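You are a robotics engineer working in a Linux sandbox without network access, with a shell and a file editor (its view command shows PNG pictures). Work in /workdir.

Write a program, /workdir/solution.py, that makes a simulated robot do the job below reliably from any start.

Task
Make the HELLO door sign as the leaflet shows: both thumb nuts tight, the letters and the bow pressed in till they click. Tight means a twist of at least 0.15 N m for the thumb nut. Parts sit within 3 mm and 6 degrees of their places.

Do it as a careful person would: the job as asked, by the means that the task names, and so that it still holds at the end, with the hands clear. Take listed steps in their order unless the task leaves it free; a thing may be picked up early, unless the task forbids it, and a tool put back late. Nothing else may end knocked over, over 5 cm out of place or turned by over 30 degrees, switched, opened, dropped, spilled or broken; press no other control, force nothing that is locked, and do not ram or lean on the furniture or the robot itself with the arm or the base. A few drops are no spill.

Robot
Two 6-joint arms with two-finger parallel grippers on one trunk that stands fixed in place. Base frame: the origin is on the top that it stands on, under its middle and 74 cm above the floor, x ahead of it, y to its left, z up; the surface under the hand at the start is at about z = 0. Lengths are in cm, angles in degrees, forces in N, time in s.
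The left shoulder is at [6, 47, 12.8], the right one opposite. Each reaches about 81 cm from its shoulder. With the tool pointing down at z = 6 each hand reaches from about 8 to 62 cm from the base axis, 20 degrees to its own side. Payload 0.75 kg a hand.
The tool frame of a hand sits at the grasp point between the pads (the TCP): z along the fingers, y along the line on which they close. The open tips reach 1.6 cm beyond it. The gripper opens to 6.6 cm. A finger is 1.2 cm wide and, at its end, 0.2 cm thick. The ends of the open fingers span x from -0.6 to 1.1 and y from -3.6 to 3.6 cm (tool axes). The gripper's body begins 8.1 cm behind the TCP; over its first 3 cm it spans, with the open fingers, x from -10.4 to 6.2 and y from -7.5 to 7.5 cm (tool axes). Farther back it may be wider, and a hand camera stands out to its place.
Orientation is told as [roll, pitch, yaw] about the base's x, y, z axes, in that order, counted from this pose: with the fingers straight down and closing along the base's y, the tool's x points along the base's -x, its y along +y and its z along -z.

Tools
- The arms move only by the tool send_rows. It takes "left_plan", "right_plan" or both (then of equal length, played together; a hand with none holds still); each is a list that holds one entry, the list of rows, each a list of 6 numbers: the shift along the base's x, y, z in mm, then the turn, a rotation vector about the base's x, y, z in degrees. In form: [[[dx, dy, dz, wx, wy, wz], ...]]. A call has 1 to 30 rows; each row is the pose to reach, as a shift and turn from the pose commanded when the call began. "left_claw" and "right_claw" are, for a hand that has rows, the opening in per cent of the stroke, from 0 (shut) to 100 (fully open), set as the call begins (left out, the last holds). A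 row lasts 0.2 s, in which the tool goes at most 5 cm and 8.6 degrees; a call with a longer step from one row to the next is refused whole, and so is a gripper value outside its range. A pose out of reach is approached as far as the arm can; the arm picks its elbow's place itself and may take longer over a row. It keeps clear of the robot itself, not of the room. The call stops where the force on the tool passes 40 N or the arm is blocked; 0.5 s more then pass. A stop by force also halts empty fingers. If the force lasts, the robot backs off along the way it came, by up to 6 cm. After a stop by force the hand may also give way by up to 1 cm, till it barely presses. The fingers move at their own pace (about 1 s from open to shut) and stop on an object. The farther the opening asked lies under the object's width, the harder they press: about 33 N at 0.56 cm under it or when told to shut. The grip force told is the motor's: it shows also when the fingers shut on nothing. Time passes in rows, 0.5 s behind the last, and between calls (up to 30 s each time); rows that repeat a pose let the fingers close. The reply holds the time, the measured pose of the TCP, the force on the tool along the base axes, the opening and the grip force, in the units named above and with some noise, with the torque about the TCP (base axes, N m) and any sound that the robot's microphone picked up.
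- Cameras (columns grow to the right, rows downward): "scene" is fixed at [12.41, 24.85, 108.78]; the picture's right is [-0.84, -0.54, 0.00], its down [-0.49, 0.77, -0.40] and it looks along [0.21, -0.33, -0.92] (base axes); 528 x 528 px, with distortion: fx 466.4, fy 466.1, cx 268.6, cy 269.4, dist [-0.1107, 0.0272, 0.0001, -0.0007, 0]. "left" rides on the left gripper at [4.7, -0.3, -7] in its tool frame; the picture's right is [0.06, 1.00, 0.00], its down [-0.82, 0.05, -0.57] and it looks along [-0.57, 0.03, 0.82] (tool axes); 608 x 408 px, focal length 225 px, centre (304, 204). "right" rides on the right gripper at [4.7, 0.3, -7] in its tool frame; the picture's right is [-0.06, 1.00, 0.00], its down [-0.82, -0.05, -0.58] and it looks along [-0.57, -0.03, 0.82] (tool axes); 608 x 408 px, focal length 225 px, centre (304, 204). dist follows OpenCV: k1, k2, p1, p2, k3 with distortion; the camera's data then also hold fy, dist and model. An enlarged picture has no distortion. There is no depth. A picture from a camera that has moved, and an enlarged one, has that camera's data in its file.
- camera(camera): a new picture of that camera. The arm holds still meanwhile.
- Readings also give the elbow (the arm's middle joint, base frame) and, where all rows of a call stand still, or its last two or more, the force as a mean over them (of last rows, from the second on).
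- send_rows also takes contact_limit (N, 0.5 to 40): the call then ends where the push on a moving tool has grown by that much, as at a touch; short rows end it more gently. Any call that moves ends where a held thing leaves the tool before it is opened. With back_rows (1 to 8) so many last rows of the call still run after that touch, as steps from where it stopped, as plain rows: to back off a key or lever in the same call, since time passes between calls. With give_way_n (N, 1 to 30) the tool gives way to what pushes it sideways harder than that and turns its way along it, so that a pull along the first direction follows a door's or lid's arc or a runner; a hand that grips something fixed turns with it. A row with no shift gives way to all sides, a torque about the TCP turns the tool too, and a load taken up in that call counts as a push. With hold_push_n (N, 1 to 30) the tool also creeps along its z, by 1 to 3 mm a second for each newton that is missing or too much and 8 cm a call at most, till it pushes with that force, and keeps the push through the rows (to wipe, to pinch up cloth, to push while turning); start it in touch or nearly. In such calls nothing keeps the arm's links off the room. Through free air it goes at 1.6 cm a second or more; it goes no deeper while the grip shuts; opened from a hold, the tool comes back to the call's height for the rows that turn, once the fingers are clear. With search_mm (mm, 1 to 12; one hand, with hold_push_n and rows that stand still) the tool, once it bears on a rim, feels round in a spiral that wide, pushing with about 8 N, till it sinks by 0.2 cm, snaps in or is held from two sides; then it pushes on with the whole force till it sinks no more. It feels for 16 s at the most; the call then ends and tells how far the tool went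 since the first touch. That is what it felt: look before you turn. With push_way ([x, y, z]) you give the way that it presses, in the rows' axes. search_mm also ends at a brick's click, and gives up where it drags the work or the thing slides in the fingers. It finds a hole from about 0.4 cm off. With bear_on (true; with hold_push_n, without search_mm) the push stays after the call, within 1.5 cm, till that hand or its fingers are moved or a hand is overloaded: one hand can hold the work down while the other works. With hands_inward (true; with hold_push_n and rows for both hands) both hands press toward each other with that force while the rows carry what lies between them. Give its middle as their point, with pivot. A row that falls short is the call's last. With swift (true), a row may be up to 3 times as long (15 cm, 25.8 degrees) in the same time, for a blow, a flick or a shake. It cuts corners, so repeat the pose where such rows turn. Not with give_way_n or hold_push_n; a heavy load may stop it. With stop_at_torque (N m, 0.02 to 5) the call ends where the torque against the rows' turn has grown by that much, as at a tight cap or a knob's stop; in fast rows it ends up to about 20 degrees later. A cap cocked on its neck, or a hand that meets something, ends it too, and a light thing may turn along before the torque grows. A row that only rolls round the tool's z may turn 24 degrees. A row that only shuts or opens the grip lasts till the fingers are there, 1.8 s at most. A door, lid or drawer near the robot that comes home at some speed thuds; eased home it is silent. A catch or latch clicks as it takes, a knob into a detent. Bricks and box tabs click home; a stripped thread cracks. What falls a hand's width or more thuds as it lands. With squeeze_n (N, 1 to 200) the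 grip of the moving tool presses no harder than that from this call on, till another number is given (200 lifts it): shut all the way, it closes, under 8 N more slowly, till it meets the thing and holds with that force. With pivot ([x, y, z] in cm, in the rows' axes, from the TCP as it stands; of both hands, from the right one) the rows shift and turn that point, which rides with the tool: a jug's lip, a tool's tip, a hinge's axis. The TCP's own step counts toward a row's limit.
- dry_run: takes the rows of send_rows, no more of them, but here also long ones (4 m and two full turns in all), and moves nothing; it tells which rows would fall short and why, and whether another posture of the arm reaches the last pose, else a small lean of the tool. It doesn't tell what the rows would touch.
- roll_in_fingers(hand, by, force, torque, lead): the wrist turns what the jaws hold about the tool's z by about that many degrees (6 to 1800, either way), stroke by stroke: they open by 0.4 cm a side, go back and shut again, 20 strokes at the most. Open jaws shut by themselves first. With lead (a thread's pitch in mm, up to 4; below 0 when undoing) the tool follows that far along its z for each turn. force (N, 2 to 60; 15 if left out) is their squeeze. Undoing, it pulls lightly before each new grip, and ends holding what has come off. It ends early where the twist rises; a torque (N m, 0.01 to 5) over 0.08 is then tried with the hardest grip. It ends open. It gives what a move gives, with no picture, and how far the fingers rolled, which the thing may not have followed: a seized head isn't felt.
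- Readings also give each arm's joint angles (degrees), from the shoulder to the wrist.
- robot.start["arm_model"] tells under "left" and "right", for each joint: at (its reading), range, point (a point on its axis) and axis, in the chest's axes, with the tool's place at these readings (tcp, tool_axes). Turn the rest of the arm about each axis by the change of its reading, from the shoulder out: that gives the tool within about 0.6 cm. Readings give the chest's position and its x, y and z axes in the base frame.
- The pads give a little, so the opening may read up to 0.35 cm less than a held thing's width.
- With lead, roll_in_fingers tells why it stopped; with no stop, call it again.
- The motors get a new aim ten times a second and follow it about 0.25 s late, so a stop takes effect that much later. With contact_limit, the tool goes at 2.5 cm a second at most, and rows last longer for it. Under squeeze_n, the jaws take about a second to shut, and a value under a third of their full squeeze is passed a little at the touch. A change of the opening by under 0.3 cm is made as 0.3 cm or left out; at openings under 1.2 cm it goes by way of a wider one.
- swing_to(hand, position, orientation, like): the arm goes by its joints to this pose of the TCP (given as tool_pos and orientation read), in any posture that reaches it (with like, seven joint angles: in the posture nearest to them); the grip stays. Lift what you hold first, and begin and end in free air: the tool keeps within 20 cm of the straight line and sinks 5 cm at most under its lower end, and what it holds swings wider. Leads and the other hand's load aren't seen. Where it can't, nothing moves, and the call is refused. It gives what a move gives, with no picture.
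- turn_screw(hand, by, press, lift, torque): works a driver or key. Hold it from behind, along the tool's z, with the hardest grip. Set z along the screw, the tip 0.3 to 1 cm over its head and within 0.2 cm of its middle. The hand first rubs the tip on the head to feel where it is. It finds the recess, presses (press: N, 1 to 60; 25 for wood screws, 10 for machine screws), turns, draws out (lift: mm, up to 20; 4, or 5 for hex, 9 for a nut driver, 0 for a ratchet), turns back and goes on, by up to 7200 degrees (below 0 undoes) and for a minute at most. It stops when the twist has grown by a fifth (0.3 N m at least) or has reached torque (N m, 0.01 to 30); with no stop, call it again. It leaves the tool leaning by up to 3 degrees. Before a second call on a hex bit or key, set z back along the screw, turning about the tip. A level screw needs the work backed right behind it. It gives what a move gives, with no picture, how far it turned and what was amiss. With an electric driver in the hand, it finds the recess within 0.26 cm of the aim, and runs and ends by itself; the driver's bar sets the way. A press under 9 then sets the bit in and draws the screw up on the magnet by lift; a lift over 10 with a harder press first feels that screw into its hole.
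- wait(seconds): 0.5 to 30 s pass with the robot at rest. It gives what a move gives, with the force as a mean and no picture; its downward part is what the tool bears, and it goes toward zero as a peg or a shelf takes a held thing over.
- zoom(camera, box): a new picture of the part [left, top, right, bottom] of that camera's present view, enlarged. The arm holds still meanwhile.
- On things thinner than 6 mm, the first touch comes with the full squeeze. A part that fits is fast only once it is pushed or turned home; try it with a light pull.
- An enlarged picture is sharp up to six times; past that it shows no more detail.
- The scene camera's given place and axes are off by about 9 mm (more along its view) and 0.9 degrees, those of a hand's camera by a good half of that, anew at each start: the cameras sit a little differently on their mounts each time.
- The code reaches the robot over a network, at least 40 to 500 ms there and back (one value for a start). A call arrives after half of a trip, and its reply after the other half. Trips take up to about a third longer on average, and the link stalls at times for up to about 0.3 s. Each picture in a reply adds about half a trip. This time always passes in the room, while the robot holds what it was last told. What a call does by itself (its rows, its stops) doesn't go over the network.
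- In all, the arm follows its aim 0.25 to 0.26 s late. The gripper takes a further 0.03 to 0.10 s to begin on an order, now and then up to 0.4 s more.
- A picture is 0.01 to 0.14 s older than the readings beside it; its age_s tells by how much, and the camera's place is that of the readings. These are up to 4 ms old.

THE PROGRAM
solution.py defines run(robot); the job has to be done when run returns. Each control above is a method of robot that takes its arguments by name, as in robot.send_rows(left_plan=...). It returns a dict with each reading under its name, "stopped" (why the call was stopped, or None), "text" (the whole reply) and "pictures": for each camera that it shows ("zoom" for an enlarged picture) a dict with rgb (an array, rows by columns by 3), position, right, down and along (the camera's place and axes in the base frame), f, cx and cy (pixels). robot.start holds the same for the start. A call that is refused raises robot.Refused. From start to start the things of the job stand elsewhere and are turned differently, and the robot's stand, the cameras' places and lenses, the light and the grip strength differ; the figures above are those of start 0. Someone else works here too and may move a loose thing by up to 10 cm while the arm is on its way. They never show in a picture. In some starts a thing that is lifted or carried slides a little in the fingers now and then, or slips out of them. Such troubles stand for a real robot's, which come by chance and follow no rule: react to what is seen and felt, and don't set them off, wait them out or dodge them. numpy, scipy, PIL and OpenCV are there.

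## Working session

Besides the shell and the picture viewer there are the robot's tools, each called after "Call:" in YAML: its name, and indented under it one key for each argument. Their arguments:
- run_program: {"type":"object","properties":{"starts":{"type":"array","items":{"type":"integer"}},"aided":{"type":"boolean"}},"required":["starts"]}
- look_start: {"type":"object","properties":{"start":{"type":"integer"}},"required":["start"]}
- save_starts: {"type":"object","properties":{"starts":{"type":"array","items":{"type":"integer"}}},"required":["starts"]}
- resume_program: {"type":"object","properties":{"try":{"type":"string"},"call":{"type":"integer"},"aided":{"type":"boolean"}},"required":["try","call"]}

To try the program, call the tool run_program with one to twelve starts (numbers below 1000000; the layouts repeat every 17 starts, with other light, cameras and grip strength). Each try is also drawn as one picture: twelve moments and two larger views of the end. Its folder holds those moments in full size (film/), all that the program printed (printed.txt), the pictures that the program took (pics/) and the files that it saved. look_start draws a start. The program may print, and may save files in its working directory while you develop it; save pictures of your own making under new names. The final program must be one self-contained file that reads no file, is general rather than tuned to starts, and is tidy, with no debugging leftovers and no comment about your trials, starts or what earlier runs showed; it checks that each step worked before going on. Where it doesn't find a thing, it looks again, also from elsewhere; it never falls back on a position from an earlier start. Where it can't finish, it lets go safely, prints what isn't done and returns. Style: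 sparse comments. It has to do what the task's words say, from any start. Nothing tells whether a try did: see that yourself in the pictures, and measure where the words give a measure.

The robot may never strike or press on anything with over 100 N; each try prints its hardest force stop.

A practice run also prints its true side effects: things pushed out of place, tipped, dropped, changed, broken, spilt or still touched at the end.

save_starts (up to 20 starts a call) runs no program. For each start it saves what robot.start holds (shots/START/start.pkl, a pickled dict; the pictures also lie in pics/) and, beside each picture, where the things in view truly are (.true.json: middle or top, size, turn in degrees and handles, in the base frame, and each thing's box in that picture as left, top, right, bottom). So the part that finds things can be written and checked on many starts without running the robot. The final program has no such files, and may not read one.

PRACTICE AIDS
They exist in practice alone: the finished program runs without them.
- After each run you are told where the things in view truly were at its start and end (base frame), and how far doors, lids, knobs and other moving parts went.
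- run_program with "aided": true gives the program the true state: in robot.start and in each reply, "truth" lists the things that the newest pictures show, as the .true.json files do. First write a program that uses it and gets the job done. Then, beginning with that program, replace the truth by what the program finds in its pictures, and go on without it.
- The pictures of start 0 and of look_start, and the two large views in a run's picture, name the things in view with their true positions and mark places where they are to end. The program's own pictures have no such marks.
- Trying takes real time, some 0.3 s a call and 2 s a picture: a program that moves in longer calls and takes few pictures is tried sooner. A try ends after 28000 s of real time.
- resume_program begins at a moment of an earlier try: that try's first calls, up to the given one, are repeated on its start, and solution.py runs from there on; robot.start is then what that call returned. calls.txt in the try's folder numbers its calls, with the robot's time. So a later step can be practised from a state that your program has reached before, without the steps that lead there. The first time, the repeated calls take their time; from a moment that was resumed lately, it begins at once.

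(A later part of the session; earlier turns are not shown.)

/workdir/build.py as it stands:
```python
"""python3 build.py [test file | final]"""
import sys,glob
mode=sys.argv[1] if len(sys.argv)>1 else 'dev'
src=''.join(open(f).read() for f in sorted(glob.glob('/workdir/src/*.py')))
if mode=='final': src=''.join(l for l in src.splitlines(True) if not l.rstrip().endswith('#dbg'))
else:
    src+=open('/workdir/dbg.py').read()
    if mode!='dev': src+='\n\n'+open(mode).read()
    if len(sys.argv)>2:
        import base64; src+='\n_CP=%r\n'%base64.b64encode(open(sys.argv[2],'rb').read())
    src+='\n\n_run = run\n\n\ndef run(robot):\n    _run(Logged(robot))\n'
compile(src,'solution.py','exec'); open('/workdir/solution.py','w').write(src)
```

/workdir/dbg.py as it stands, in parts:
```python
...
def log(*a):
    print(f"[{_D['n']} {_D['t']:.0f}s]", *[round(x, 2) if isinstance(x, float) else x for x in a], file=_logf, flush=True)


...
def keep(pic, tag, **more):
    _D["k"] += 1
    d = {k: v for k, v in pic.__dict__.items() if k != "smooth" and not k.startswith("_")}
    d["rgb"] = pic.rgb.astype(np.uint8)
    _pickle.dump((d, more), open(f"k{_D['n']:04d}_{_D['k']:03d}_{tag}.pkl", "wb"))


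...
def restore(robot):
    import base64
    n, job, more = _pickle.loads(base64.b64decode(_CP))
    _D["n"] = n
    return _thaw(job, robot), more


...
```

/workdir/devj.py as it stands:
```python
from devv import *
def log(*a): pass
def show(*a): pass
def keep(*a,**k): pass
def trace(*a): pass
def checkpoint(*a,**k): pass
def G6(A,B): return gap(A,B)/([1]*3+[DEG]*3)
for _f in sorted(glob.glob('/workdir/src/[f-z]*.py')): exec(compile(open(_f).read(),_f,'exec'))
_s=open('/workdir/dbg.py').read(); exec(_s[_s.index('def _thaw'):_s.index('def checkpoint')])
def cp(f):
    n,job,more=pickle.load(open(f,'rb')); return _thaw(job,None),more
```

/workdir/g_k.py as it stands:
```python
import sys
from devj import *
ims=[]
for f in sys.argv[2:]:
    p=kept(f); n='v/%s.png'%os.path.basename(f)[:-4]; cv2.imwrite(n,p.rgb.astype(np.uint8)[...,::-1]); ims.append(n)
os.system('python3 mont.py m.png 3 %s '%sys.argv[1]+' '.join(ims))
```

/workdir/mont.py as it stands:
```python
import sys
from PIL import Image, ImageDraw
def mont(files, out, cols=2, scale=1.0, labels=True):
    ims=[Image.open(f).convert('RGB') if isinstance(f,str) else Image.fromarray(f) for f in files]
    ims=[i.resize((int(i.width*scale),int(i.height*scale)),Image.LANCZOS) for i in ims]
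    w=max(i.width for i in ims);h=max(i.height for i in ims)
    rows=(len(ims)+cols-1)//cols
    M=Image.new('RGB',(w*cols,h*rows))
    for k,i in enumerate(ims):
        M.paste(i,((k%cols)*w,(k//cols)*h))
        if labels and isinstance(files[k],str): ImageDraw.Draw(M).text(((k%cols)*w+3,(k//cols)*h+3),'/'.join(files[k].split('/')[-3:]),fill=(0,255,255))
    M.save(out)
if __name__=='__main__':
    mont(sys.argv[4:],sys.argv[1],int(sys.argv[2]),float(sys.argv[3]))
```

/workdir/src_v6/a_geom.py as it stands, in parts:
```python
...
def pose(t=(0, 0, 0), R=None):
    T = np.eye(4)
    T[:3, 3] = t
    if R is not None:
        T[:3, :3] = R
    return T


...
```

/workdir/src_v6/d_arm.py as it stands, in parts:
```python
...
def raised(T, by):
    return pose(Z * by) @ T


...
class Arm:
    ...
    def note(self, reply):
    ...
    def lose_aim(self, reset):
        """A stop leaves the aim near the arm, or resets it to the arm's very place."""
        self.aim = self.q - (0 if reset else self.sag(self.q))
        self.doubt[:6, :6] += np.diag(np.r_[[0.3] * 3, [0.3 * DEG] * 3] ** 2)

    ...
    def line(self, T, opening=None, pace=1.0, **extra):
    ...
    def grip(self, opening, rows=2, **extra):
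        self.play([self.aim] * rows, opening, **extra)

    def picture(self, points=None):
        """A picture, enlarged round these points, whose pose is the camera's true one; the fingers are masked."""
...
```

```bash
cd /workdir && cat src/e_find.py src/e_grasp.py
```

```text
# ---------------------------------------------------------------- finding things

RIM = Shape(DISC.faces, WHITE)


def find_round(pic):
    """The round's middle, wherever it lies on the table."""
    fits = []
    for x in (25, 45):
        for y in (-30, -10, 10, 30):
            near = slide([Sight(pic, RIM)], flat(x, y, ROUND_TOP, 0), 16)[0]
            near = pose(pic.on_level(pic.project(near[:3, 3]), ROUND_TOP))
            fits.append(fit([Sight(pic, RIM)], near, [3, 3, 1.5, 0.015, 0.015, 0.01], (8, 4, 3)))
    return max(fits, key=lambda f: f.share * min(f.count, 50))


def turn_round(pic, T, before, placed):
    """The round's whole pose, by its grooves, studs and peg, or by the parts placed on it when it lay as before."""
    sd = [1, 1, 1.5, 0.01, 0.01, 0.1]
    T = fit([Sight(pic, RIM)], T, sd[:5] + [0.001], (12, 6, 3)).T
    marks = [Sight(pic, SLAB if p.name == "plank" else p.shape, offset=inv(before) @ p.T) for p in placed]
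    marks += [Sight(pic, PEG), Sight(pic, STUDS)]

    def score(U):
        return sum(s.residuals(U, 4)[1].mean() for s in marks if s.measure(U, 5, 3))

    turns = sorted((T @ turn(Z * a * DEG) for a in range(0, 360, 3)), key=score)[-3:]
    return max((fit(marks + [Sight(pic, DISC)], U, sd, (6, 4, 3)) for U in turns), key=lambda f: f.share)


LETTERS = "HELO"
# half length, turns to try, and ways to lie (tilt about x and y), in degrees
LYING = {"plank": (15, range(0, 360, 6), [(0, 0)]),
         "leaf": (9.5, range(0, 180, 10), [(0, 0), (38, 0), (-38, 0)]),
         "bow": (5, range(0, 360, 10), [(26, 0), (14, 20), (14, -20), (-45, 0), (-90, 0)]),
         "nut": (1.5, [0], [(0, 0)]),
         "H": (2.9, range(0, 180, 15), [(0, 0)]), "O": (2.9, range(0, 180, 15), [(0, 0)]),
         "E": (2.9, range(0, 360, 15), [(0, 0)]), "L": (2.9, range(0, 360, 15), [(0, 0)])}
USUAL_HEIGHT = 0.8  # of a part's middle over the ground


def tint_map(view, name):
    """The part's tint over its usual level in the view, within the range that a part shows."""
    level = np.log(view.smooth + 10) @ SHAPES[name].tint
    if name == "nut":
        glint = int(2.2 * view.f / view.pose[2, 3]) | 1
        level = cv2.morphologyEx(level, cv2.MORPH_CLOSE, cv2.getStructuringElement(cv2.MORPH_ELLIPSE, (glint, glint)))
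    clear = (view.hidden == 0) & (view.smooth.max(2) > 22)
    usual = np.percentile(level[clear], 35) if clear.any() else 0
    return np.where(clear, np.clip(level - usual, -0.1, 0.45), 0).astype(np.float32)


def likeness(level, figure, margin):
    """How much the map looks like the figure on a plain ground, for each place of the figure's box."""
    support = np.zeros_like(figure)
    cv2.fillConvexPoly(support, cv2.boxPoints(cv2.minAreaRect(cv2.findNonZero(figure))).round().astype(np.int32), 1)
    support = cv2.dilate(support, cv2.getStructuringElement(cv2.MORPH_ELLIPSE, (2 * margin + 1,) * 2))
    x, y, w, h = cv2.boundingRect(support)
    figure, support = (m[y:y + h, x:x + w].astype(np.float32) for m in (figure, support))
    support /= support.sum()
    share = (figure * support).sum()
    mean, square, together = (cv2.matchTemplate(a, b, cv2.TM_CCORR) for a, b in
                              ((level, support), (level ** 2, support), (level, (figure - share) * support)))
    score = together / np.sqrt(share * (1 - share) * (np.maximum(square - mean ** 2, 0) + 0.04 ** 2) + 1e-9)
    return score, (x, y)


class Part:
    def __init__(self, name, T, score=0.0):
        self.name, self.T, self.score = name, T, score

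    @property
    def shape(self):
        return SHAPES[self.name]

    @property
    def middle(self):
        return apply(self.T, self.shape.middle)

    @property
    def overturned(self):
        return self.T[2, 2] < -0.5

    @property
    def on_edge(self):
        return self.name == "bow" and self.T[2, 1] < -0.93


def judge(pic, name, T):
    """How well a part at this pose explains the colours round it, up to 1."""
    half = LYING[name][0]
    view = pic.plan(apply(T, SHAPES[name].middle), 1.5 * half + 3, 0.06 + half / 60)
    figure = SHAPES[name].draw(np.zeros_like(view.hidden), view, T)
    if (figure & view.hidden).sum() >= 0.6 * figure.sum():
        return 0.0
    score, (x, y) = likeness(tint_map(view, name), figure & ~view.hidden, 6)
    return float(score[y, x])


def identify(pic, names, at, span):
    """The part, out of those named, that the picture shows within span of this point."""
    half = LYING[names[0]][0]
    view = pic.plan(at, 1.25 * half + span + 1.5, 0.08 + half / 35)
    level = tint_map(view, names[0])
    guesses = []
    for name, tilt in [(name, tilt) for name in names for tilt in LYING[name][2]]:
        shape, turns = SHAPES[name], []
        U = turn(np.r_[tilt, 0] * DEG) @ pose(-shape.middle)
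        height = at[2] - USUAL_HEIGHT - min(apply(U, shape.a)[:, 2].min(), U[2, 3])
        for yaw in LYING[name][1]:
            lying = lambda shift: flat(*view.on_level(view.size / 2 + shift, height), yaw * DEG) @ U
            score, corner = likeness(level, shape.draw(np.zeros_like(view.hidden), view, lying(0)), 4)
            _, best, _, place = cv2.minMaxLoc(score)
            turns.append(Part(name, lying(np.array(place) - corner), best))
        guesses += sorted(turns, key=lambda guess: -guess.score)[:3 if name == "bow" else 4]
    least = max(0.35, max(guess.score for guess in guesses) - 0.12)
    parts = [refit(pic, guess, 0.5) for guess in guesses if guess.score > least]
    return max(parts, key=lambda p: p.score, default=Part(names[0], pose(at)))


def refit(pic, part, off):
    """Fits and scores a lying part whose outline may be off by so many cm."""
    shape, half = part.shape, LYING[part.name][0]
    centre = pose(shape.middle)
    tilt = 0.25 if part.name == "bow" else min(0.15, 0.6 / half)
    roll = tilt + (part.name == "leaf") * lean(part.T) / 2
    reach = int(np.clip(off * pic.f / norm(pic.pose[:3, 3] - part.T[:3, 3]), 4, 24))
    found = fit([Sight(pic, shape, offset=inv(centre))], part.T @ centre,
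                [1, 1, 0.7, roll, tilt, 0.01 if part.name == "nut" else 0.3], (reach, reach * 2 // 3 + 1, 4, 3), spacing=3)
    T = found.T @ inv(centre)
    return Part(part.name, T, (judge(pic, part.name, T) + found.share) / 2)


def fit_close(pic, name, T, sd, more=(), form=np.eye(4)):
    """Fits a part that is seen from close by; where it has slipped from T, looks round there."""
    centre = pose(SHAPES[name].middle * Z)
    sights = [Sight(pic, shape) for shape in CLOSE[name]] + list(more)
    for sight in sights:
        sight.offset = inv(centre) @ form
    reach, sd = int(pic.f / 40) + 4, np.array(sd)
    spins = [turn(Z * a * DEG) for a in ((0, -5, 5) if name == "nut" else (0,))]
    found = max((fit(sights, T @ centre @ S, sd, (reach, reach // 2 + 1, 4, 3)) for S in spins), key=lambda f: f.share)
    if found.share < 0.8:
        moved = slide([Sight(pic, SHAPES[name], offset=inv(centre) @ form)], T @ centre, 1.5)[0]
        found = max([found] + [fit(sights, moved @ S, 3 * sd, (2 * reach, reach, reach // 2 + 1, 4, 3)) for S in spins],
                    key=lambda f: f.share)
    show([s for s in sights if s.pic is pic], found.T, name)  #dbg
    found.T = found.T @ inv(centre)
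    return found


def flute_heading(pic, at):
    """The way that the flutes, and so the axis, run on a nut that lies on its side here."""
    down, right = np.gradient(np.log(pic.plan(at, 0.7, 0.02).smooth.mean(2) + 10))
    return np.angle(-np.sum((right - 1j * down) ** 2)) / 2


def fit_rolled(pic, tries):
    """Fits a nut that lies on its side; the poses tried are those of its middle."""
    centre = pose(SHAPES["nut"].middle)
    sights = [Sight(pic, shape, offset=inv(centre)) for shape in (SHAPES["nut"], NUT_WAIST)]
    reach = int(pic.f / 40) + 4
    found = max((fit(sights, slide(sights[:1], T, 1.5)[0], [0.3, 0.3, 0.3, 0.2, 0.05, 0.01], (reach, reach // 2 + 1, 4, 3))
                 for T in tries), key=lambda f: f.share)
    show(sights, found.T, "rolled")  #dbg
    return found


def shows_bore(pic, T):
    """Whether the end of a nut, which lies in the plane of this pose, has the dark bore in its middle."""
    inner, outer = (read(pic.smooth, pic.project(apply(T, [level_ring(circle(r, 16), 0) for r in radii]))).max(2)
                    for radii in ((0.1, 0.2, 0.3, 0.4), (0.6, 0.7)))
    log("bore", np.percentile(inner, 15), np.percentile(outer, 30))  #dbg
    return np.percentile(inner, 15) < 0.25 * np.percentile(outer, 30)


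def turned_over(name, T):
    centre = pose(SHAPES[name].middle)
    return T @ centre @ turn(Y * np.pi) @ inv(centre)


def landing(pic, point, ground):
    """Where a part that is seen in line with this point would lie, or None."""
    for height in np.arange(4.6, 0.8, -0.1):
        at = pic.on_level(pic.project(point), height + USUAL_HEIGHT)
        if (ground(at) or 0) > height - 0.05:
            return np.r_[at[:2], ground(at) + USUAL_HEIGHT]


def search(pic, names, at, span, ground):
    """All parts of these names that the picture shows within span of this point, where there is ground for them."""
    half = LYING[names[0]][0]
    size, cell = min(half / 1.7, 3), 0.3
    at = np.array([at[0], at[1], BOARD_TOP + USUAL_HEIGHT])
    view = pic.plan(at, span + 3, cell)
    level = tint_map(view, names[0])
    spots = cv2.GaussianBlur(level, (0, 0), size / cell) - cv2.GaussianBlur(level, (0, 0), 2.5 * size / cell)
    top = (spots == cv2.dilate(spots, np.ones((int(half / cell) | 1,) * 2))) & (spots > 0.025)
    places = [landing(pic, view.on_level(ij[::-1], at[2]), ground) for ij in np.argwhere(top)[np.argsort(-spots[top])]]
    places = [p for p in places if p is not None][:9 if half < 4 else 3]
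    parts = []
    for part in sorted((identify(pic, names, p, 0.6 * half) for p in places), key=lambda p: -p.score):
        if part.score > 0.6 and ground(part.middle) and all(norm(part.middle - p.middle) > half for p in parts):
            parts.append(part)
    return parts


# ---------------------------------------------------------------- choosing a grasp

PAD = np.array([0.36, 0, TIP - 0.5])
# width between the fingers, places along the part, height of the fingertips over its origin
HOLDS = {"plank": (5.8, [0], 0.3), "leaf": (2.55, [0], 0.65), "bow": (1.9, [0], 2.8), "nut": (2.6, [0], 0.45),
         "H": (4.4, [-1.27, 1.27], 0.85), "E": (4.4, [0, -1.2, 1.2], 0.85), "L": (4.4, [-1.27], 0.85), "O": (4.4, [0], 0.85)}
# a letter may also be taken by its sides, this far up, though only to lay it down again
SIDEWAYS, LETTER_WIDTH = {"H": 0, "E": -1.75, "L": -1.68, "O": 0}, 3.6
# how high over its seat the part enters, how true it has to be there, its half length,
# and how far aside (from the camera, down the sign) and how high it is held to see the seat
ENTRY = {"plank": (STUD_TOP, 0.07, 13, (0, 0), 3.1), "nut": (STUD_TOP - PLANK_TOP, 0.04, 0, (3, 0), 2.4),
         "leaf": (PEG_TOP, 0.04, 0.7, (1, 4.2), 3.2), "bow": (PEG_TOP - BOW_SEAT, 0.03, 0.3, (1.5, 4), 3.6),
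         **{name: (POCKET_DEPTH, 0.035, 2, (0, 0), 3.4) for name in LETTERS}}
# how high over its seat a part may stand once it is let go there
PROUD = {"plank": 0.25, "nut": 1.1, "leaf": 0.25, "bow": 1.3, **{name: 0.4 for name in LETTERS}}
FRAME = {name: np.r_[level_ring(box(w, h), 0), level_ring(box(w, h), top)] for name, w, h, top in
         [("nut", 3.2, 3.2, NUT_TOP), ("leaf", 7, 5, HUB_TOP), ("bow", 9.4, 6, BOW_TOP)] + [(n, 5, 6.6, LETTER_TOP) for n in LETTERS]}
# where the fingertips press: along the part, how far apart, how high
PRESS = {"H": (0, 0.5, LETTER_TOP), "E": (0, 3.3, LETTER_TOP), "L": (-0.7, 3.2, LETTER_TOP), "O": (0, 3.2, LETTER_TOP),
         "bow": (0, 0.5, BOW_TOP)}
# where a part is laid between two grasps: how far along and up the round, in how many turns, and how it lies
STAGE = {"plank": (6, -6.6, 1, pose()), "leaf": (5, -8.4, 2, pose()), "nut": (9, -8.4, 12, pose()),
         "bow": (4, -9.7, 12, pose(Y * 2) @ turn(X * 23 * DEG)), **{name: (5, -9.5, 8, pose()) for name in LETTERS}}
NUT_ROCKING = pose(X) @ turn(Y * 22 * DEG) @ pose(-X)  # let go so, on the rim of its base, a nut still falls upright
# an overturned part: where the pads take it, and how far from upright (degrees) it may be let go, the best first
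OVERTURNED = {"bow": (2.1, (62, 70, 78, 180)), "nut": (1.1, (92, 100, 108, 180))}
BODY = np.array([(x, y, z) for x in (-10.4, -2, 6.2) for y in (-7.5, 0, 7.5) for z in (-8.1, -14)])


def open_for(name):
    return min(HOLDS[name][0] + 1.1, STROKE)


def sideways(name, held):
    return name in SIDEWAYS and abs(held[1, 0]) > 0.7


def fills(name, held, opening):
    """Whether the shut fingers stand as far apart as they do on this part."""
    width = LETTER_WIDTH if sideways(name, held) else HOLDS[name][0]
    return -(0.9 if name == "bow" else 0.5) < opening - width < 0.3


def suits(name, held):
    """Whether a part held so can be put into its seat."""
    if name in GLYPHS:
        return not sideways(name, held) and apply(inv(held), finger_points(HOLDS[name][0]))[:, 2].min() > 0.36
    return name != "nut" or lean(held) < 7 * DEG


def squash(name, opening):
    """The bow is soft, and narrows as a whole between the fingers."""
    return np.diag([1, min((opening + 0.05) / HOLDS[name][0], 1) if name == "bow" else 1, 1, 1])


def spins(count):
    return [turn(Z * 2 * np.pi * k / count) for k in range(count)]


def twins(name):
    """The turns that leave the part looking the same."""
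    return spins({"nut": 12, "H": 2, "O": 2, "leaf": 2}.get(name, 1))


def grasps(name):
    """Poses of the tool in the part's frame, each with what it costs, the cheapest first."""
    _, places, height = HOLDS[name]
    pad = PAD * (0.15 if name == "nut" else 1, 1, 1)
    rolls = {"plank": [0], "nut": [0], **{n: [0, -12, 12, -24, 24] for n in ("bow", "leaf")}}.get(name, [0, -12, 12])
    tilts = range(-60, 61, 12) if name == "nut" else range(-36, 37, 12)
    spots = [(pose(X * x), 0.2 * abs(x)) for x in places]
    if name in SIDEWAYS:
        spots.append((flat(0, SIDEWAYS[name], 0, np.pi / 2), 1))
    found = [(raised(spot, height + 0.5 + higher) @ spin @ pose(R=DOWN) @ turn(Y * tilt * DEG) @ turn(X * roll * DEG) @ pose(-pad),
              cost + 4 * higher + (tilt / 9) ** 2 + abs(roll) / 4)
             for spot, cost in spots for higher in (0, 0.5 if name == "nut" else 0.3) for spin in spins(12 if name == "nut" else 2)
             for tilt in tilts for roll in rolls]
    return sorted(found, key=lambda grasp: grasp[1])


def grasps_from_below(name):
    """Grasps of an overturned part; the slanting ones leave the hand room to slant the other way."""
    return [(pose(Z * OVERTURNED[name][0]) @ spin @ turn(Y * tilt * DEG) @ turn(X * roll * DEG) @ pose(-PAD), abs(roll) / 4)
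            for roll in (0, -12, 12) for spin in spins(2) for tilt in range(-54, 55, 6)]


def squared(name, held):
    """How the part sits once the fingers have shut on it."""
    across = unit(held[1, :3] * (X if sideways(name, held) else Y + X * (name == "nut")))
    held = pose(PAD, align(held[:3, :3] @ across, Y)) @ pose(-PAD) @ held
    return pose(-Y * held[1, 3]) @ held


def finger_points(opening):
    return np.array([(x, side * (opening / 2 + out), z) for side in (-1, 1)
                     for x, out, z in ((-0.15, 0, TIP), (0.9, 0, TIP), (-0.15, 0.2, TIP), (0.9, 0.2, TIP),
                                       (-0.6, 0.8, 0.3), (1.1, 0.8, 0.3), (-1, 1.3, -0.7), (1.3, 1.3, -0.7))])


def outside(shape, T, points):
    """How far the points lie outside the box round a shape, along each of its axes."""
    P = apply(inv(T), points)
    return np.maximum(shape.a.min(0) - P, P - shape.a.max(0))


def crowding(things, points, room):
    """The cost of the points having less than this room from the boxes round these (shape, pose) pairs."""
    return sum(12 * max(room - outside(shape, T, points).max(1).min(), 0) for shape, T in things)
```

Call:
resume_program:
  try: "036_start56"
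  call: 625

```text
start 56: the program ran to its end; ended at 1316 s after 10 calls; force stops 0; side effects: none; picture: runs/038_start56/film.png
truly, at the start (base frame, cm): sign plank middle [50.5, 20.5, 1.5], turned -90.0 degrees; leaf spray middle [39.4, 25.6, 1.7], turned -86.0 degrees; thumb nut middle [56.8, -39.4, 1.1], turned -167.0 degrees; thumb nut middle [48.4, -46.0, 2.0], turned -66.0 degrees; h-shaped letter middle [51.0, -35.8, 1.8], turned 49.0 degrees; e-shaped letter middle [37.0, -42.6, 1.8], turned -153.0 degrees; l-shaped letter middle [25.7, -48.6, 1.8], turned -58.0 degrees; l-shaped letter middle [20.3, -30.2, 1.8], turned 94.0 degrees; o-shaped letter middle [22.2, -38.6, 1.8], turned -20.0 degrees; yellow bow middle [24.7, 14.9, 2.6], turned 73.0 degrees; door round middle [38.4, -9.0, 2.5], turned -90.0 degrees; sign board middle [38.0, -9.0, 1.4], turned -90.0 degrees; door sign leaflet middle [68.4, -15.0, 13.3], turned -88.0 degrees
truly, at the end (base frame, cm): sign plank middle [36.0, -8.8, 2.7], turned -95.0 degrees; leaf spray middle [46.4, -9.7, 2.9], turned -94.0 degrees; thumb nut middle [37.0, 4.2, 4.4], turned -146.0 degrees; thumb nut middle [34.9, -21.9, 4.4], turned -157.0 degrees; h-shaped letter middle [36.7, -0.4, 3.7], turned 85.0 degrees; e-shaped letter middle [36.3, -4.6, 3.7], turned -94.0 degrees; l-shaped letter middle [36.0, -8.8, 3.7], turned -95.0 degrees; l-shaped letter middle [35.7, -13.0, 3.7], turned -95.0 degrees; o-shaped letter middle [35.3, -17.2, 3.7], turned 85.0 degrees; yellow bow middle [32.2, 5.6, 3.0], turned -115.0 degrees; door round middle [38.8, -9.1, 2.5], turned -95.0 degrees; sign board middle [38.1, -9.0, 1.4], turned -90.0 degrees
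```

```bash
cd /workdir && ls runs/038_start56 && cat runs/038_start56/log.txt | tail -20; python3 g_k.py 0.8 $(ls runs/038_start56/k*_rel.pkl) 
```

```text
calls.txt
film
film.png
k0568_001_rel.pkl
k0570_002_rel.pkl
k0572_003_rel.pkl
k0574_004_rel.pkl
k0576_005_rel.pkl
log.pkl
log.txt
pics
printed.txt
solution.py
trace.pkl
```

View /workdir/m.png

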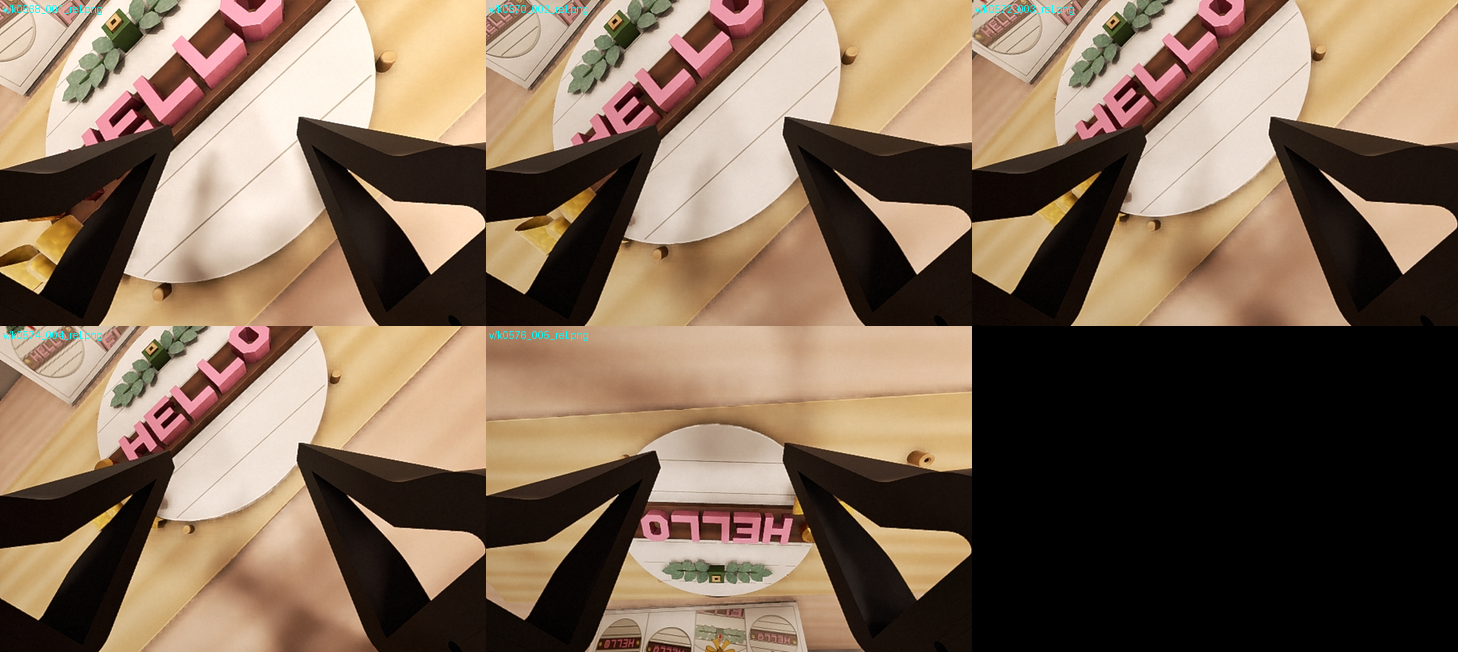

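View /workdir/runs/038_start56/film.png

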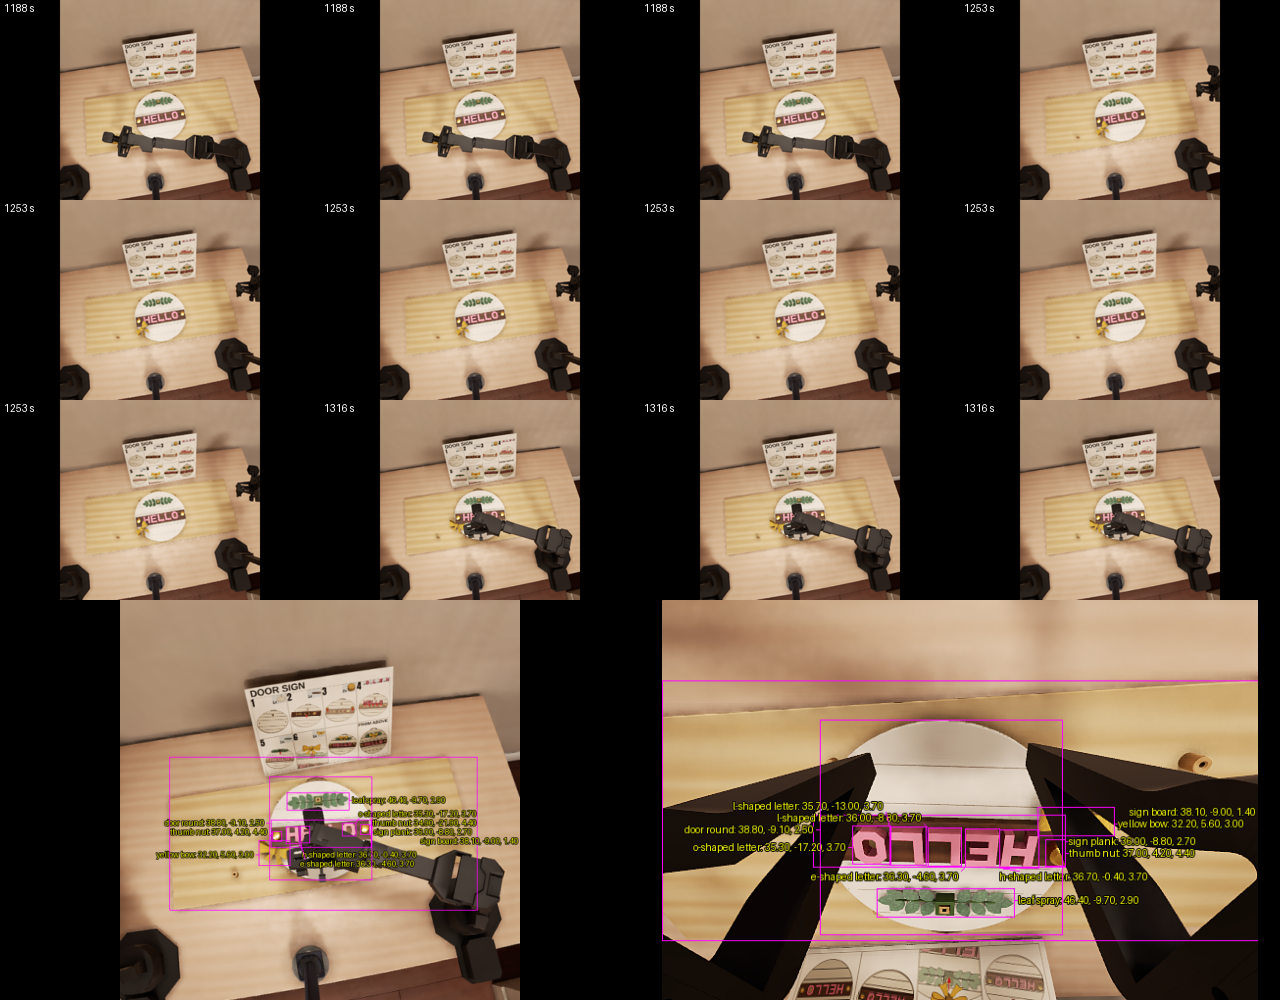

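```bash
cd /workdir && grep -n "" runs/036_start56/log.txt | cut -c1-220 | sed -n 1,70p; sed -n '612,632p' runs/036_start56/calls.txt | cut -c1-250
```

```text
1:[572 1204s] inspect bow [29.45 12.04  3.23] [('bow', 0.85, array([28.94, 11.92,  3.16]), 13)]
2:[573 1204s] stance [(0.62, array([ 0.08, -0.21,  0.97])), (0.88, array([-0.02,  0.02, -1.  ]))]
3:[576 1218s] inspect bow [28.94 12.12  2.6 ] [('bow', 0.88, array([29.07, 12.54,  2.2 ]), 1)]
4:[577 1218s] stance [(0.94, array([ 0.02,  0.  , -1.  ])), (0.83, array([-0.11, -0.04,  0.99]))]
5:[579 1225s] pre-grasp bow 36.8 0.94 [ 0.03 -0.02  0.18  0.47  0.15 -0.34] 1.3 2.03 [162.61  -4.58  43.57]
6:[586 1236s] at grasp [-0.05 -0.08 -0.27  0.44  0.1  -0.15]
7:[587 1239s] gripped 0.7 [ 0.28 -0.26 -0.56  0.71  0.01  0.32]
8:[593 1257s] inspect bow [29.07 12.58  2.03] [('bow', 0.88, array([29.05, 11.09,  2.37]), 2)]
9:[594 1257s] stance [(0.9, array([-0.02,  0.02, -1.  ])), (0.57, array([ 0.11, -0.21,  0.97]))]
10:[596 1265s] pre-grasp bow 32.2 0.58 [-0.34 -0.48  0.13  0.69  0.53 -0.15] 2.3 2.43 [-160.38    0.     81.72]
11:[604 1278s] at grasp [-0.    0.02 -0.12 -0.3  -0.3  -0.09]
12:[605 1280s] gripped 1.22 [-0.4   0.32 -0.36 -1.01 -0.88  0.25]
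13:[610 1292s] in hand bow 0.77 124 [ 0.02 -0.16  0.53 -3.34 -0.78 -0.21] [0.42 0.26 0.29]
14:[613 1298s] staged [ 0.48 -0.08 -0.52  0.74  0.03  0.47]
15:[618 1309s] inspect bow [26.58 -7.12  7.25] []
16:[620 1317s] inspect bow [14.62 -1.97  2.82] [('bow', 0.9, array([14.28, -2.18,  2.71]), 22)]
17:[621 1317s] stance [(0.91, array([-0.38, -0.08,  0.92])), (0.64, array([ 0.37,  0.25, -0.89]))]
18:[623 1322s] pre-grasp bow 1.4 0.78 [-0.11  0.25  0.06  0.7  -1.54 -0.41] 24.5 2.8 [0. 0. 0.]
19:[625 1326s] at grasp [-0.02 -0.02 -0.07 -0.12  0.04 -0.12]
20:[626 1328s] gripped 1.17 [-0.02  0.   -0.09 -0.12  0.03 -0.12]
21:[627 1330s] checkpoint held9
22:[630 1337s] round 0.94 214 [ 0.07 -0.01 -0.01 -0.05 -0.08 -0.28] [0.07 0.01 0.01 0.08 0.15 0.16]
23:[631 1337s] in hand bow 0.92 202 [-0.12  0.04  0.03  0.52  1.66 -0.04] [0.26 0.23 0.08]
24:[631 1337s] mouth 0.99 77 [-0.1   0.01  0.01  0.   -0.01  0.  ] [0.01 0.01 0.03 0.11 0.11 0.11]
25:[631 1337s] sign 0.87 625 [-0.03 -0.   -0.01 -0.05 -0.11  0.06] [0.02 0.01 0.01 0.05 0.09 0.1 ]
26:[634 1342s] in hand bow 0.93 162 [ 0.    0.   -0.02  0.08  0.01  0.06] [0.3  0.29 0.11]
27:[635 1342s] sign 0.75 481 [-0.11  0.    0.04  0.02 -0.02  0.03] [0.02 0.01 0.01 0.07 0.09 0.13]
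28:[635 1342s] HOVER bow [-0.08  0.    0.05  0.    0.   -0.03]
29:[637 1346s] PECK bow 0.17 [44.57 -7.04] [-5.6 -6.8 -1.9]
30:[638 1348s] PECK bow 0.71 [44.69 -7.02] [-6.6 -7.  -4.1]
31:[638 1348s] ENTERED bow 0 [-0.04  0.1   0.87  0.11 -0.43  0.06]
32:[639 1350s]   <send_rows> heard: snap
33:[639 1350s] down [-0.08  0.12 -0.07  0.21 -0.33  0.2 ] [10.5 10.5  7.3]
34:[642 1353s] seated? bow 0.94 222 [-0.02  0.07  0.01  0.88 -0.02 -0.22]
612 1271.5 s send_rows
613 1273.0 s send_rows
614 1274.6 s send_rows
615 1276.2 s send_rows
616 1277.7 s send_rows
617 1280.1 s send_rows
618 1282.0 s send_rows
619 1283.8 s send_rows
620 1290.6 s send_rows
621 1292.4 s send_rows
622 1292.7 s camera
623 1294.6 s send_rows
624 1296.8 s send_rows
625 1298.5 s send_rows
626 1300.2 s send_rows
627 1302.2 s send_rows
628 1304.6 s send_rows
629 1308.8 s send_rows
630 1309.1 s camera
631 1317.4 s send_rows
632 1317.7 s camera
```

```bash
cd /workdir && cat src/d_arm.py
```

```text
# ---------------------------------------------------------------- the arms

JOINTS = [0, 1, 3, 4, 5, 6]
STIFFNESS = np.array([90.0, 90, 140, 35, 55, 10])  # N m per rad
STRAY = np.array([0.04, 0.12, 0.12, 0.04, 0.1, 0.05]) * DEG
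SHOULDER = np.eye(6)[1]
DOWN = np.diag([-1.0, 1, -1])
STROKE, TIP, WRIST = 6.6, 1.6, 20.0
KNUCKLES = np.array([(0, y, -4) for y in (-4, 0, 4)])


def tool_down(at, yaw):
    return pose(at, rot(Z * yaw) @ DOWN)


def raised(T, by):
    return pose(Z * by) @ T


class Trouble(Exception):
    """The job can't go on."""


class Slip(Exception):
    """The part isn't where it should be, and has to be found again."""


class Arm:
    """One arm with its camera. Poses given and taken are true ones; joint angles are as read."""

    def __init__(self, robot, side):
        self.robot, self.side = robot, side
        model, chest = robot.start["arm_model"][side], np.array(robot.start["chest position"])
        # the last joint is counted clockwise, as a nut is tightened
        self.senses = np.r_[np.ones(5), np.sign(np.dot(model["axis"][-1], model["tool_axes"][2]))]
        self.zero = np.array(model["at"])[JOINTS] * DEG * self.senses
        self.limits = np.sort(np.array(model["range"])[JOINTS] * DEG * self.senses[:, None])
        self.points = np.array(model["point"])[JOINTS] + chest
        self.axes = np.array([unit(model["axis"][j]) for j in JOINTS]) * self.senses[:, None]
        self.home = pose(np.array(model["tcp"]) + chest, Rotation.from_matrix(np.array(model["tool_axes"]).T).as_matrix())
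        self.offsets, self.shift = np.zeros(6), np.zeros(3)
        self.sightings = []
        self.note(robot.start)
        # the joints' friction bands, the weights (N) of hand and elbow that make them sag, and what sag is left
        self.habits = np.r_[np.array([0.11, 1.1, 0.4, 0.07, 0.17, 0.14]) * DEG, 3, 2.6, np.zeros(6)]
        self.doubt = np.diag(np.r_[[0.15] * 3, [0.35 * DEG] * 3, 0.2 * self.habits[:6], 1, 2, STRAY] ** 2)
        self.aim = self.q - self.sag(self.q)
        self.camera = Picture(robot.start["pictures"][side])
        self.nominal_mount = inv(self.chain(self.q)[0]) @ self.camera.given
        self.mount = self.nominal_mount
        self.load, self.held, self.snapped = None, np.eye(4), False

    def chain(self, q):
        R, t, axes, points = np.eye(3), np.zeros(3), np.empty((6, 3)), np.empty((6, 3))
        for j in range(6):
            axes[j], points[j] = R @ self.axes[j], R @ self.points[j] + t
            R = R @ rot(self.axes[j] * (q[j] - self.zero[j]))
            t = points[j] - R @ self.points[j]
        T = pose(t, R) @ self.home
        return T, np.r_[np.cross(axes, T[:3, 3] - points).T, axes.T]

    def invert(self, T, q):
        for _ in range(25):
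            now, J = self.chain(q)
            miss = np.r_[T[:3, 3] - now[:3, 3], cv2.Rodrigues(T[:3, :3] @ now[:3, :3].T)[0].ravel()]
            if np.abs(miss).max() < 1e-4:
                return q
            change = np.linalg.solve(J.T @ J + 1e-5 * np.eye(6), J.T @ miss)
            q = q + change / max(1, np.abs(change).max() / 0.5)
        return None

    def place(self, q):
        return pose(self.shift) @ self.chain(q + self.offsets)[0]

    @property
    def shoulder(self):
        return self.points[1] + self.shift

    @property
    def tool(self):
        return self.place(self.q)

    @property
    def carried(self):
        return self.tool @ self.held

    def unload(self):
        self.load, self.held = None, np.eye(4)

    def solve(self, T, near=None):
        """Joint angles for a pose, or None where it is out of comfortable reach."""
        out = apply(T, -Z * WRIST) - self.shoulder
        if norm(out) > 59.0:
            return None
        T, seed = pose(-self.shift) @ T, near
        if near is None:
            seed = np.array([np.arctan2(out[1], out[0]), 0.2, 1.3, 0, 1.5, 0])
            seed[5] = rotvec(inv(self.chain(seed)[0]) @ T)[2]
        q = self.invert(T, seed)
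        if q is None:
            return None
        q = q - self.offsets
        if near is None:
            q[5] = (q[5] + np.pi) % (2 * np.pi) - np.pi
        margin = (4 if near is None else 1) * DEG
        return q if np.all((q > self.limits[:, 0] + margin) & (q < self.limits[:, 1] - margin)) else None

    def from_foot(self, q):
        """How far the hand is from the middle of the arm's own foot."""
        return np.linalg.norm(apply(self.chain(q)[0], KNUCKLES) - np.r_[self.points[1, :2], 4], axis=1).min()

    def note(self, reply):
        get = lambda name: reply[f"{self.side}_{name}"]
        read_pose = pose(get("tool_pos"), Rotation.from_euler("xyz", get("orientation"), degrees=True).as_matrix() @ DOWN)
        angles = np.array(get("joint angles"))[JOINTS] * DEG * self.senses
        q = self.invert(read_pose, angles)
        self.q = angles if q is None else q
        self.opening = get("opening")
        self.force = np.array(reply.get(f"{self.side}_mean force", get("ft_force")))
        self.torque = np.array(get("wrist_torque"))

    def give(self, q):
        """How far the joints give to a newton of weight at the hand and at the elbow."""
        T, J = self.chain(q)
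        lever = J[2] + np.cross(J[3:].T, -T[:3, 2] * 14)[:, 2]
        return -np.c_[lever, np.eye(6)[1] * (lever[1] - lever[2])] / (100 * STIFFNESS[:, None])

    def sag(self, q):
        return self.give(q) @ self.habits[6:8] + self.habits[8:]

    def call(self, name, **args):
        reply = getattr(self.robot, name)(**args)
        if name == "send_rows":
            self.note(reply)
        for sound in re.findall(r"\b(snap|click|pop)\b", " ".join(re.findall(r"heard:.*", reply["text"]))):
            self.snapped = sound != "pop"
        return reply

    def play(self, aims, opening=None, **extra):
        """Sends joint aims as rows. Tells whether all of them ran."""
        poses = [self.chain(self.aim)[0]]
        for aim in aims:
            A, B = poses[-1], self.chain(aim)[0]
            move, spin = B[:3, 3] - A[:3, 3], rotvec(B[:3, :3] @ A[:3, :3].T)
            n = int(max(norm(move) / 4.8, norm(spin) / ((25 if extra.get("swift") else 8.3) * DEG))) + 1
            poses += [pose(A[:3, 3] + move * k / n, rot(spin * k / n) @ A[:3, :3]) for k in range(1, n + 1)]
        if opening is not None:
            extra[self.side + "_claw"] = float(np.clip(opening / STROKE * 100, 0, 100))
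        while len(poses) > 1:
            A = poses[0]
            rows = [np.r_[(B[:3, 3] - A[:3, 3]) * 10, rotvec(B[:3, :3] @ A[:3, :3].T) / DEG] for B in poses[1:31]]
            far = [k for k, row in enumerate(rows) if norm(row[3:]) > 165]
            rows = rows[:far[0]] if far else rows
            reply = self.call("send_rows", **{self.side + "_plan": [np.round(rows, 3).tolist()]}, **extra)
            poses = poses[len(rows):]
            if reply["stopped"] or any("out of reach" in key for key in reply):
                log("stopped", self.side, reply["stopped"], [key for key in reply if "out of reach" in key])  #dbg
                self.lose_aim("now the measured" in reply["text"] and "stop_at_torque" not in extra)
                if self.load and "left the tool" in reply["text"]:
                    raise Slip
                return False
        self.aim = np.array(aims[-1])
        if self.load and not fills(self.load, self.held, self.opening):
            raise Slip
        return True

    def follow(self, path, opening=None, free=True, **extra):
        """Goes along joint angles. Each aim leads its joint by the friction's lag, and lets go of it at the end."""
        begin, aims, way = self.q, [], np.zeros(6)
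        kept = np.exp(-norm(path[-1] - begin) / 0.3)
        self.habits[8:] *= kept
        self.doubt[14:] *= kept
        self.doubt[:, 14:] *= kept
        self.doubt[14:, 14:] += np.diag(STRAY ** 2 * (1.03 - kept ** 2))
        for before, q in zip([begin] + path, path):
            way = np.where(np.abs(q - before) > 0.02 * DEG, np.sign(q - before), way)
            aims.append(q - self.sag(q) + way * self.habits[:6])
        done = self.play(aims + aims[-1:] * 2 + [path[-1] - self.sag(path[-1])], opening, **extra)
        if done and free:
            trace("follow", self.side, begin, path[-1], self.q, way, self.habits.copy(), gap(self.place(path[-1]), self.tool))  #dbg
            self.learn(way, self.q - path[-1])
        return done

    def learn(self, way, beyond):
        """Shares the joints' misses out among the aim, as we reckon it, the friction and the sag."""
        T, J = self.chain(self.aim)
        M = np.linalg.inv(J)
        M[:, 3:] = M[:, 3:] @ T[:3, :3]
        moved = way != 0
        H = np.c_[M, -np.diag(way), self.give(self.q), np.eye(6)][moved]
        noise = M @ np.diag(np.r_[[0.06] * 3, [0.1 * DEG] * 3] ** 2) @ M.T + np.eye(6) * (0.1 * DEG) ** 2
        gain = self.doubt @ H.T @ np.linalg.inv(H @ self.doubt @ H.T + noise[moved][:, moved])
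        change = gain @ beyond[moved]
        self.doubt -= gain @ H @ self.doubt
        self.aim = self.aim + M @ change[:6]
        self.habits += change[6:]
        self.habits[:6] = np.maximum(self.habits[:6], 0)
        trace("learn", self.side, change[:6])  #dbg

    def lose_aim(self, reset):
        """A stop leaves the aim near the arm, or resets it to the arm's very place."""
        self.aim = self.q - (0 if reset else self.sag(self.q))
        self.doubt[:6, :6] += np.diag(np.r_[[0.3] * 3, [0.3 * DEG] * 3] ** 2)

    def extent(self, T):
        """How far ahead and how low the load, or else the fingertips, reach with the hand at this pose."""
        points = apply(T @ self.held, SHAPES[self.load].a) if self.load else apply(T, [Z * TIP])
        return np.array([points[:, 0].max(), points[:, 2].min()])

    def swing(self, T, opening=None, pace=1.0):
        """Moves through free air, turning the way that the joints allow; the load neither dips nor swings out ahead."""
        goal, A = self.solve(T), self.tool
        if goal is None:
            return False
        samples = [self.place(self.q + (goal - self.q) * s) for s in np.linspace(0, 1, 9)]
        moves = np.array([gap(A, B) for A, B in zip(samples, samples[1:])])
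        n = int(8 * max(np.linalg.norm(moves[:, :3], axis=1).max() / 4, np.linalg.norm(moves[:, 3:], axis=1).max() / 0.13) / pace) + 2
        path, ends = [], np.array([self.extent(A), self.extent(T)])
        for s in np.minimum(np.arange(1, n + 1) / (n - 0.7), 1):
            q = self.q + (goal - self.q) * s
            U = pose(A[:3, 3] * (1 - s) + T[:3, 3] * s, self.place(q)[:3, :3])
            straight = self.solve(pose(X * min(ends[:, 0].max() - self.extent(U)[0], 0)) @ U, q)
            q = q if straight is None else straight
            for _ in range(3):
                dip = ends[:, 1] @ (1 - s, s) - self.extent(self.place(q))[1]
                q = q + SHOULDER * max(dip, 0) / self.chain(q)[1][2, 1]
            path.append(q)
        return self.follow(path, opening)

    def line(self, T, opening=None, pace=1.0, **extra):
        A, q, path = self.tool, self.q, []
        move = gap(A, T)
        n = int(max(norm(move[:3]) / 2.5, norm(move[3:]) / 0.11) / pace) + 1
        for k in range(1, n + 1):
            q = self.solve(A @ step(move * k / n), q)
            if q is None:
                return False
            path.append(q)
        return self.follow(path, opening, **extra)

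    def settle(self, T, within=0.08, tries=4):
        for _ in range(tries):
            miss = gap(self.tool, T)
            if max(norm(miss[:2]), abs(miss[2]) / 2, 6 * norm(miss[3:])) < within:
                return True
            self.line(T)
        return norm(gap(self.tool, T)[:3]) < 3 * within

    def sunk(self, q, z):
        """The joints once the shoulder alone has brought the load, or the empty hand, to this height."""
        for _ in range(2):
            q = q + SHOULDER * (z - (self.place(q) @ self.held)[2, 3]) / self.chain(q)[1][2, 1]
        return q

    def line_up(self, goal, within, half, tries=12):
        """Hovers so that the shoulder alone, which strays least, would lower the held part onto the goal.

        Tells whether it got there.
        """
        held = self.held
        for left in range(tries, -1, -1):
            q = self.sunk(self.q, goal[2, 3])
            miss = gap(self.place(q) @ held, goal)
            height = self.carried[2, 3] - goal[2, 3]
            level = 0.2 < height < 0.85 and norm(miss[3:5]) < 0.7 * DEG
            off = np.abs(miss[:2]).max() + half * abs(miss[5])
            if not left or level and off < within * (1.8 - 0.8 * left / tries):
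                return off < 6 * within
            if level:
                effect = np.array([gap(self.place(q) @ held, self.place(q + 1e-3 * e) @ held) / 1e-3 for e in np.eye(6)]).T
                effect = effect[[0, 1, 5]][:, [0, 4, 5]] * [[1], [1], [half + 0.5]]
                change = np.linalg.solve(effect, miss[[0, 1, 5]] * (1, 1, half + 0.5))
                worth = np.abs(change) * np.linalg.norm(effect, axis=0) > 0.4 * within
                self.follow([self.q + np.eye(6)[:, [0, 4, 5]] @ (change * worth)])
            else:
                q = self.solve(goal @ inv(held), self.q)
                if q is None:
                    return False
                q = self.sunk(q, goal[2, 3] + 0.55)
                self.follow([(self.q + q) / 2, q])

    def lower(self, z):
        q = self.sunk(self.q, z)
        return self.follow([self.q + (q - self.q) * s for s in (0.4, 0.7, 1)], free=False)

    def strain(self, force):
        """How far the aims have to lie beyond the joints for the hand to push with this force."""
        return self.chain(self.q)[1][:3].T @ force / 100 / (2 * STIFFNESS)

    def press(self, force):
        """Pushes straight down with about so many newtons, each joint bearing its share, and lets up again."""
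        rest, strain = self.q - self.sag(self.q), self.strain(-Z * force)
        done = self.play([rest + strain * s for s in (0.3, 0.5, 0.7, 0.85, 1, 1, 1)])
        log("pressed", force, self.force, self.tool[:3, 3])  #dbg
        if done:
            self.play([self.q - self.sag(self.q) + strain * s for s in (0.6, 0.3, 0)])

    def feel(self):
        """Lets the robot feel round for the hole under what the hand holds."""
        reply = self.call("send_rows", **{self.side + "_plan": [[[0.0] * 6] * 3]}, hold_push_n=8, search_mm=3, push_way=[0, 0, -1])
        self.lose_aim(False)
        if "now the measured" not in reply["text"]:
            self.aim = self.aim + self.strain(-self.force)
            self.doubt[:6, :6] *= 4
            self.play([self.q - self.sag(self.q)] * 2)
        log("felt", self.force)  #dbg

    def roll(self, to, pace, opening=None, **extra):
        """Turns the last joint alone, by so much a row."""
        n = int(abs(to - self.aim[5]) / pace) + 1
        aims = [np.r_[self.aim[:5], angle] for angle in np.linspace(self.aim[5], to, n + 1)[1:]]
        return self.play(aims, opening, swift=bool(pace > 8.3 * DEG), **extra)

    def twist(self):
        """The torque (N m) with which the hand turns what it holds clockwise."""
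        return float(-self.torque @ self.tool[:3, 2])

    def grip(self, opening, rows=2, **extra):
        self.play([self.aim] * rows, opening, **extra)

    def picture(self, points=None):
        """A picture, enlarged round these points, whose pose is the camera's true one; the fingers are masked."""
        if points is None:
            pic = Picture(self.call("camera", camera=self.side)["pictures"][self.side])
        else:
            self.camera.pose = self.tool @ self.mount
            pic = Picture(self.call("zoom", camera=self.side, box=self.camera.box_round(points))["pictures"]["zoom"])
        q = self.invert(pic.given @ inv(self.nominal_mount), self.q)
        self.q = pic.q = self.q if q is None else q
        pic.opening = self.opening
        return self.locate_camera(pic)

    def locate_camera(self, pic):
        pic.tool = self.place(pic.q)
        pic.pose = pic.tool @ self.mount
        mask = finger_shape(pic.opening, True).draw(np.zeros_like(pic.hidden), pic, pic.tool)
        grow = 2 * int(pic.f / 80) + 3
        pic.hidden = cv2.dilate(mask, np.ones((grow, grow), np.uint8))
        return pic

    def calibrate_mount(self, pics):
        """Finds where the camera sits on the hand from the fingers' outline."""
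        sights = []
        for original in pics:
            pic = copy.copy(original)
            pic.rgb = np.maximum(pic.rgb, 0.36 * np.percentile(pic.rgb, 80))
            pic.smooth, pic.pose = cv2.GaussianBlur(pic.rgb, (0, 0), 0.7), self.nominal_mount
            pic.hidden = np.ones_like(pic.hidden)
            half = int(pic.opening * 16 + 90)
            pic.hidden[:330, pic.size[0] // 2 - half:pic.size[0] // 2 + half] = 0
            sights.append(Sight(pic, finger_shape(pic.opening)))
        sd = [0.6, 0.6, 0.9, 0.008, 0.008, 0.008]
        best = max((fit(sights, slide(sights[:1], pose(self.nominal_mount[:3, 2] * depth), 1.5)[0], sd,
                        (10, 6, 3, 3), np.eye(4)) for depth in (-2.2, -1.1, 0, 1.1, 2.2)), key=lambda f: f.share)
        if best.share > 0.6:
            self.mount = inv(best.T) @ self.nominal_mount
        return best.share

    def calibrate_joints(self, pic, seen, known):
        """Refines the joints' zero errors from a thing seen at one pose and known to be at another."""
        self.sightings.append((pic.q, known @ inv(seen) @ pic.tool))
        noise = np.r_[[0.07] * 3, [0.25 * DEG] * 3]
        spread = np.r_[np.array([1.2, 0.5, 0.5, 3, 3, 3]) * DEG, 2, 2, 0.3]
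        for _ in range(3):
            rows, misses = [np.diag(1 / spread)], [-np.r_[self.offsets, self.shift] / spread]
            for q, T in self.sightings:
                now, J = self.chain(q + self.offsets)
                rows.append(np.c_[J, np.eye(6, 3)] / noise[:, None])
                misses.append(np.r_[T[:3, 3] - now[:3, 3] - self.shift, rotvec(T[:3, :3] @ now[:3, :3].T)] / noise)
            change = np.linalg.lstsq(np.concatenate(rows), np.concatenate(misses), rcond=None)[0]
            self.offsets, self.shift = self.offsets + change[:6], self.shift + change[6:]
```

```bash
cd /workdir && cat > x17.py <<'EOF'
def run(robot):
    j, more = restore(robot)
    a = j.right
    a.note(robot.start); a.lose_aim(False)
    keep(a.picture(), "rel")
    a.line(raised(a.tool, 0.4), pace=0.4, free=False)
    keep(a.picture(), "rel")
    a.grip(0, rows=4, squeeze_n=3)
    log("op", a.opening)
    keep(a.picture(), "rel")
    a.grip(2.2, rows=4)
    keep(a.picture(), "rel")
    a.grip(3.2, rows=4)
    keep(a.picture(), "rel")
    a.line(a.tool @ pose(-Z * 8), pace=0.4, free=False)
    keep(a.picture(), "rel")
EOF
grep -n "_CP" dbg.py | head; ls runs/036_start56/*.pkl | head -30; python3 build.py x17.py runs/035_start56/cp_step9.pkl
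```

```text
94:    n, job, more = _pickle.loads(base64.b64decode(_CP))
runs/036_start56/cp_held9.pkl
runs/036_start56/k0570_001_lost.pkl
runs/036_start56/k0572_002_inspect.pkl
runs/036_start56/k0576_005_inspect.pkl
runs/036_start56/k0579_009_pre.pkl
runs/036_start56/k0593_010_inspect.pkl
runs/036_start56/k0596_014_pre.pkl
runs/036_start56/k0618_016_inspect.pkl
runs/036_start56/k0620_017_inspect.pkl
runs/036_start56/k0623_021_pre.pkl
runs/036_start56/k0631_023_enter.pkl
runs/036_start56/k0642_030_seated.pkl
runs/036_start56/log.pkl
runs/036_start56/trace.pkl
```

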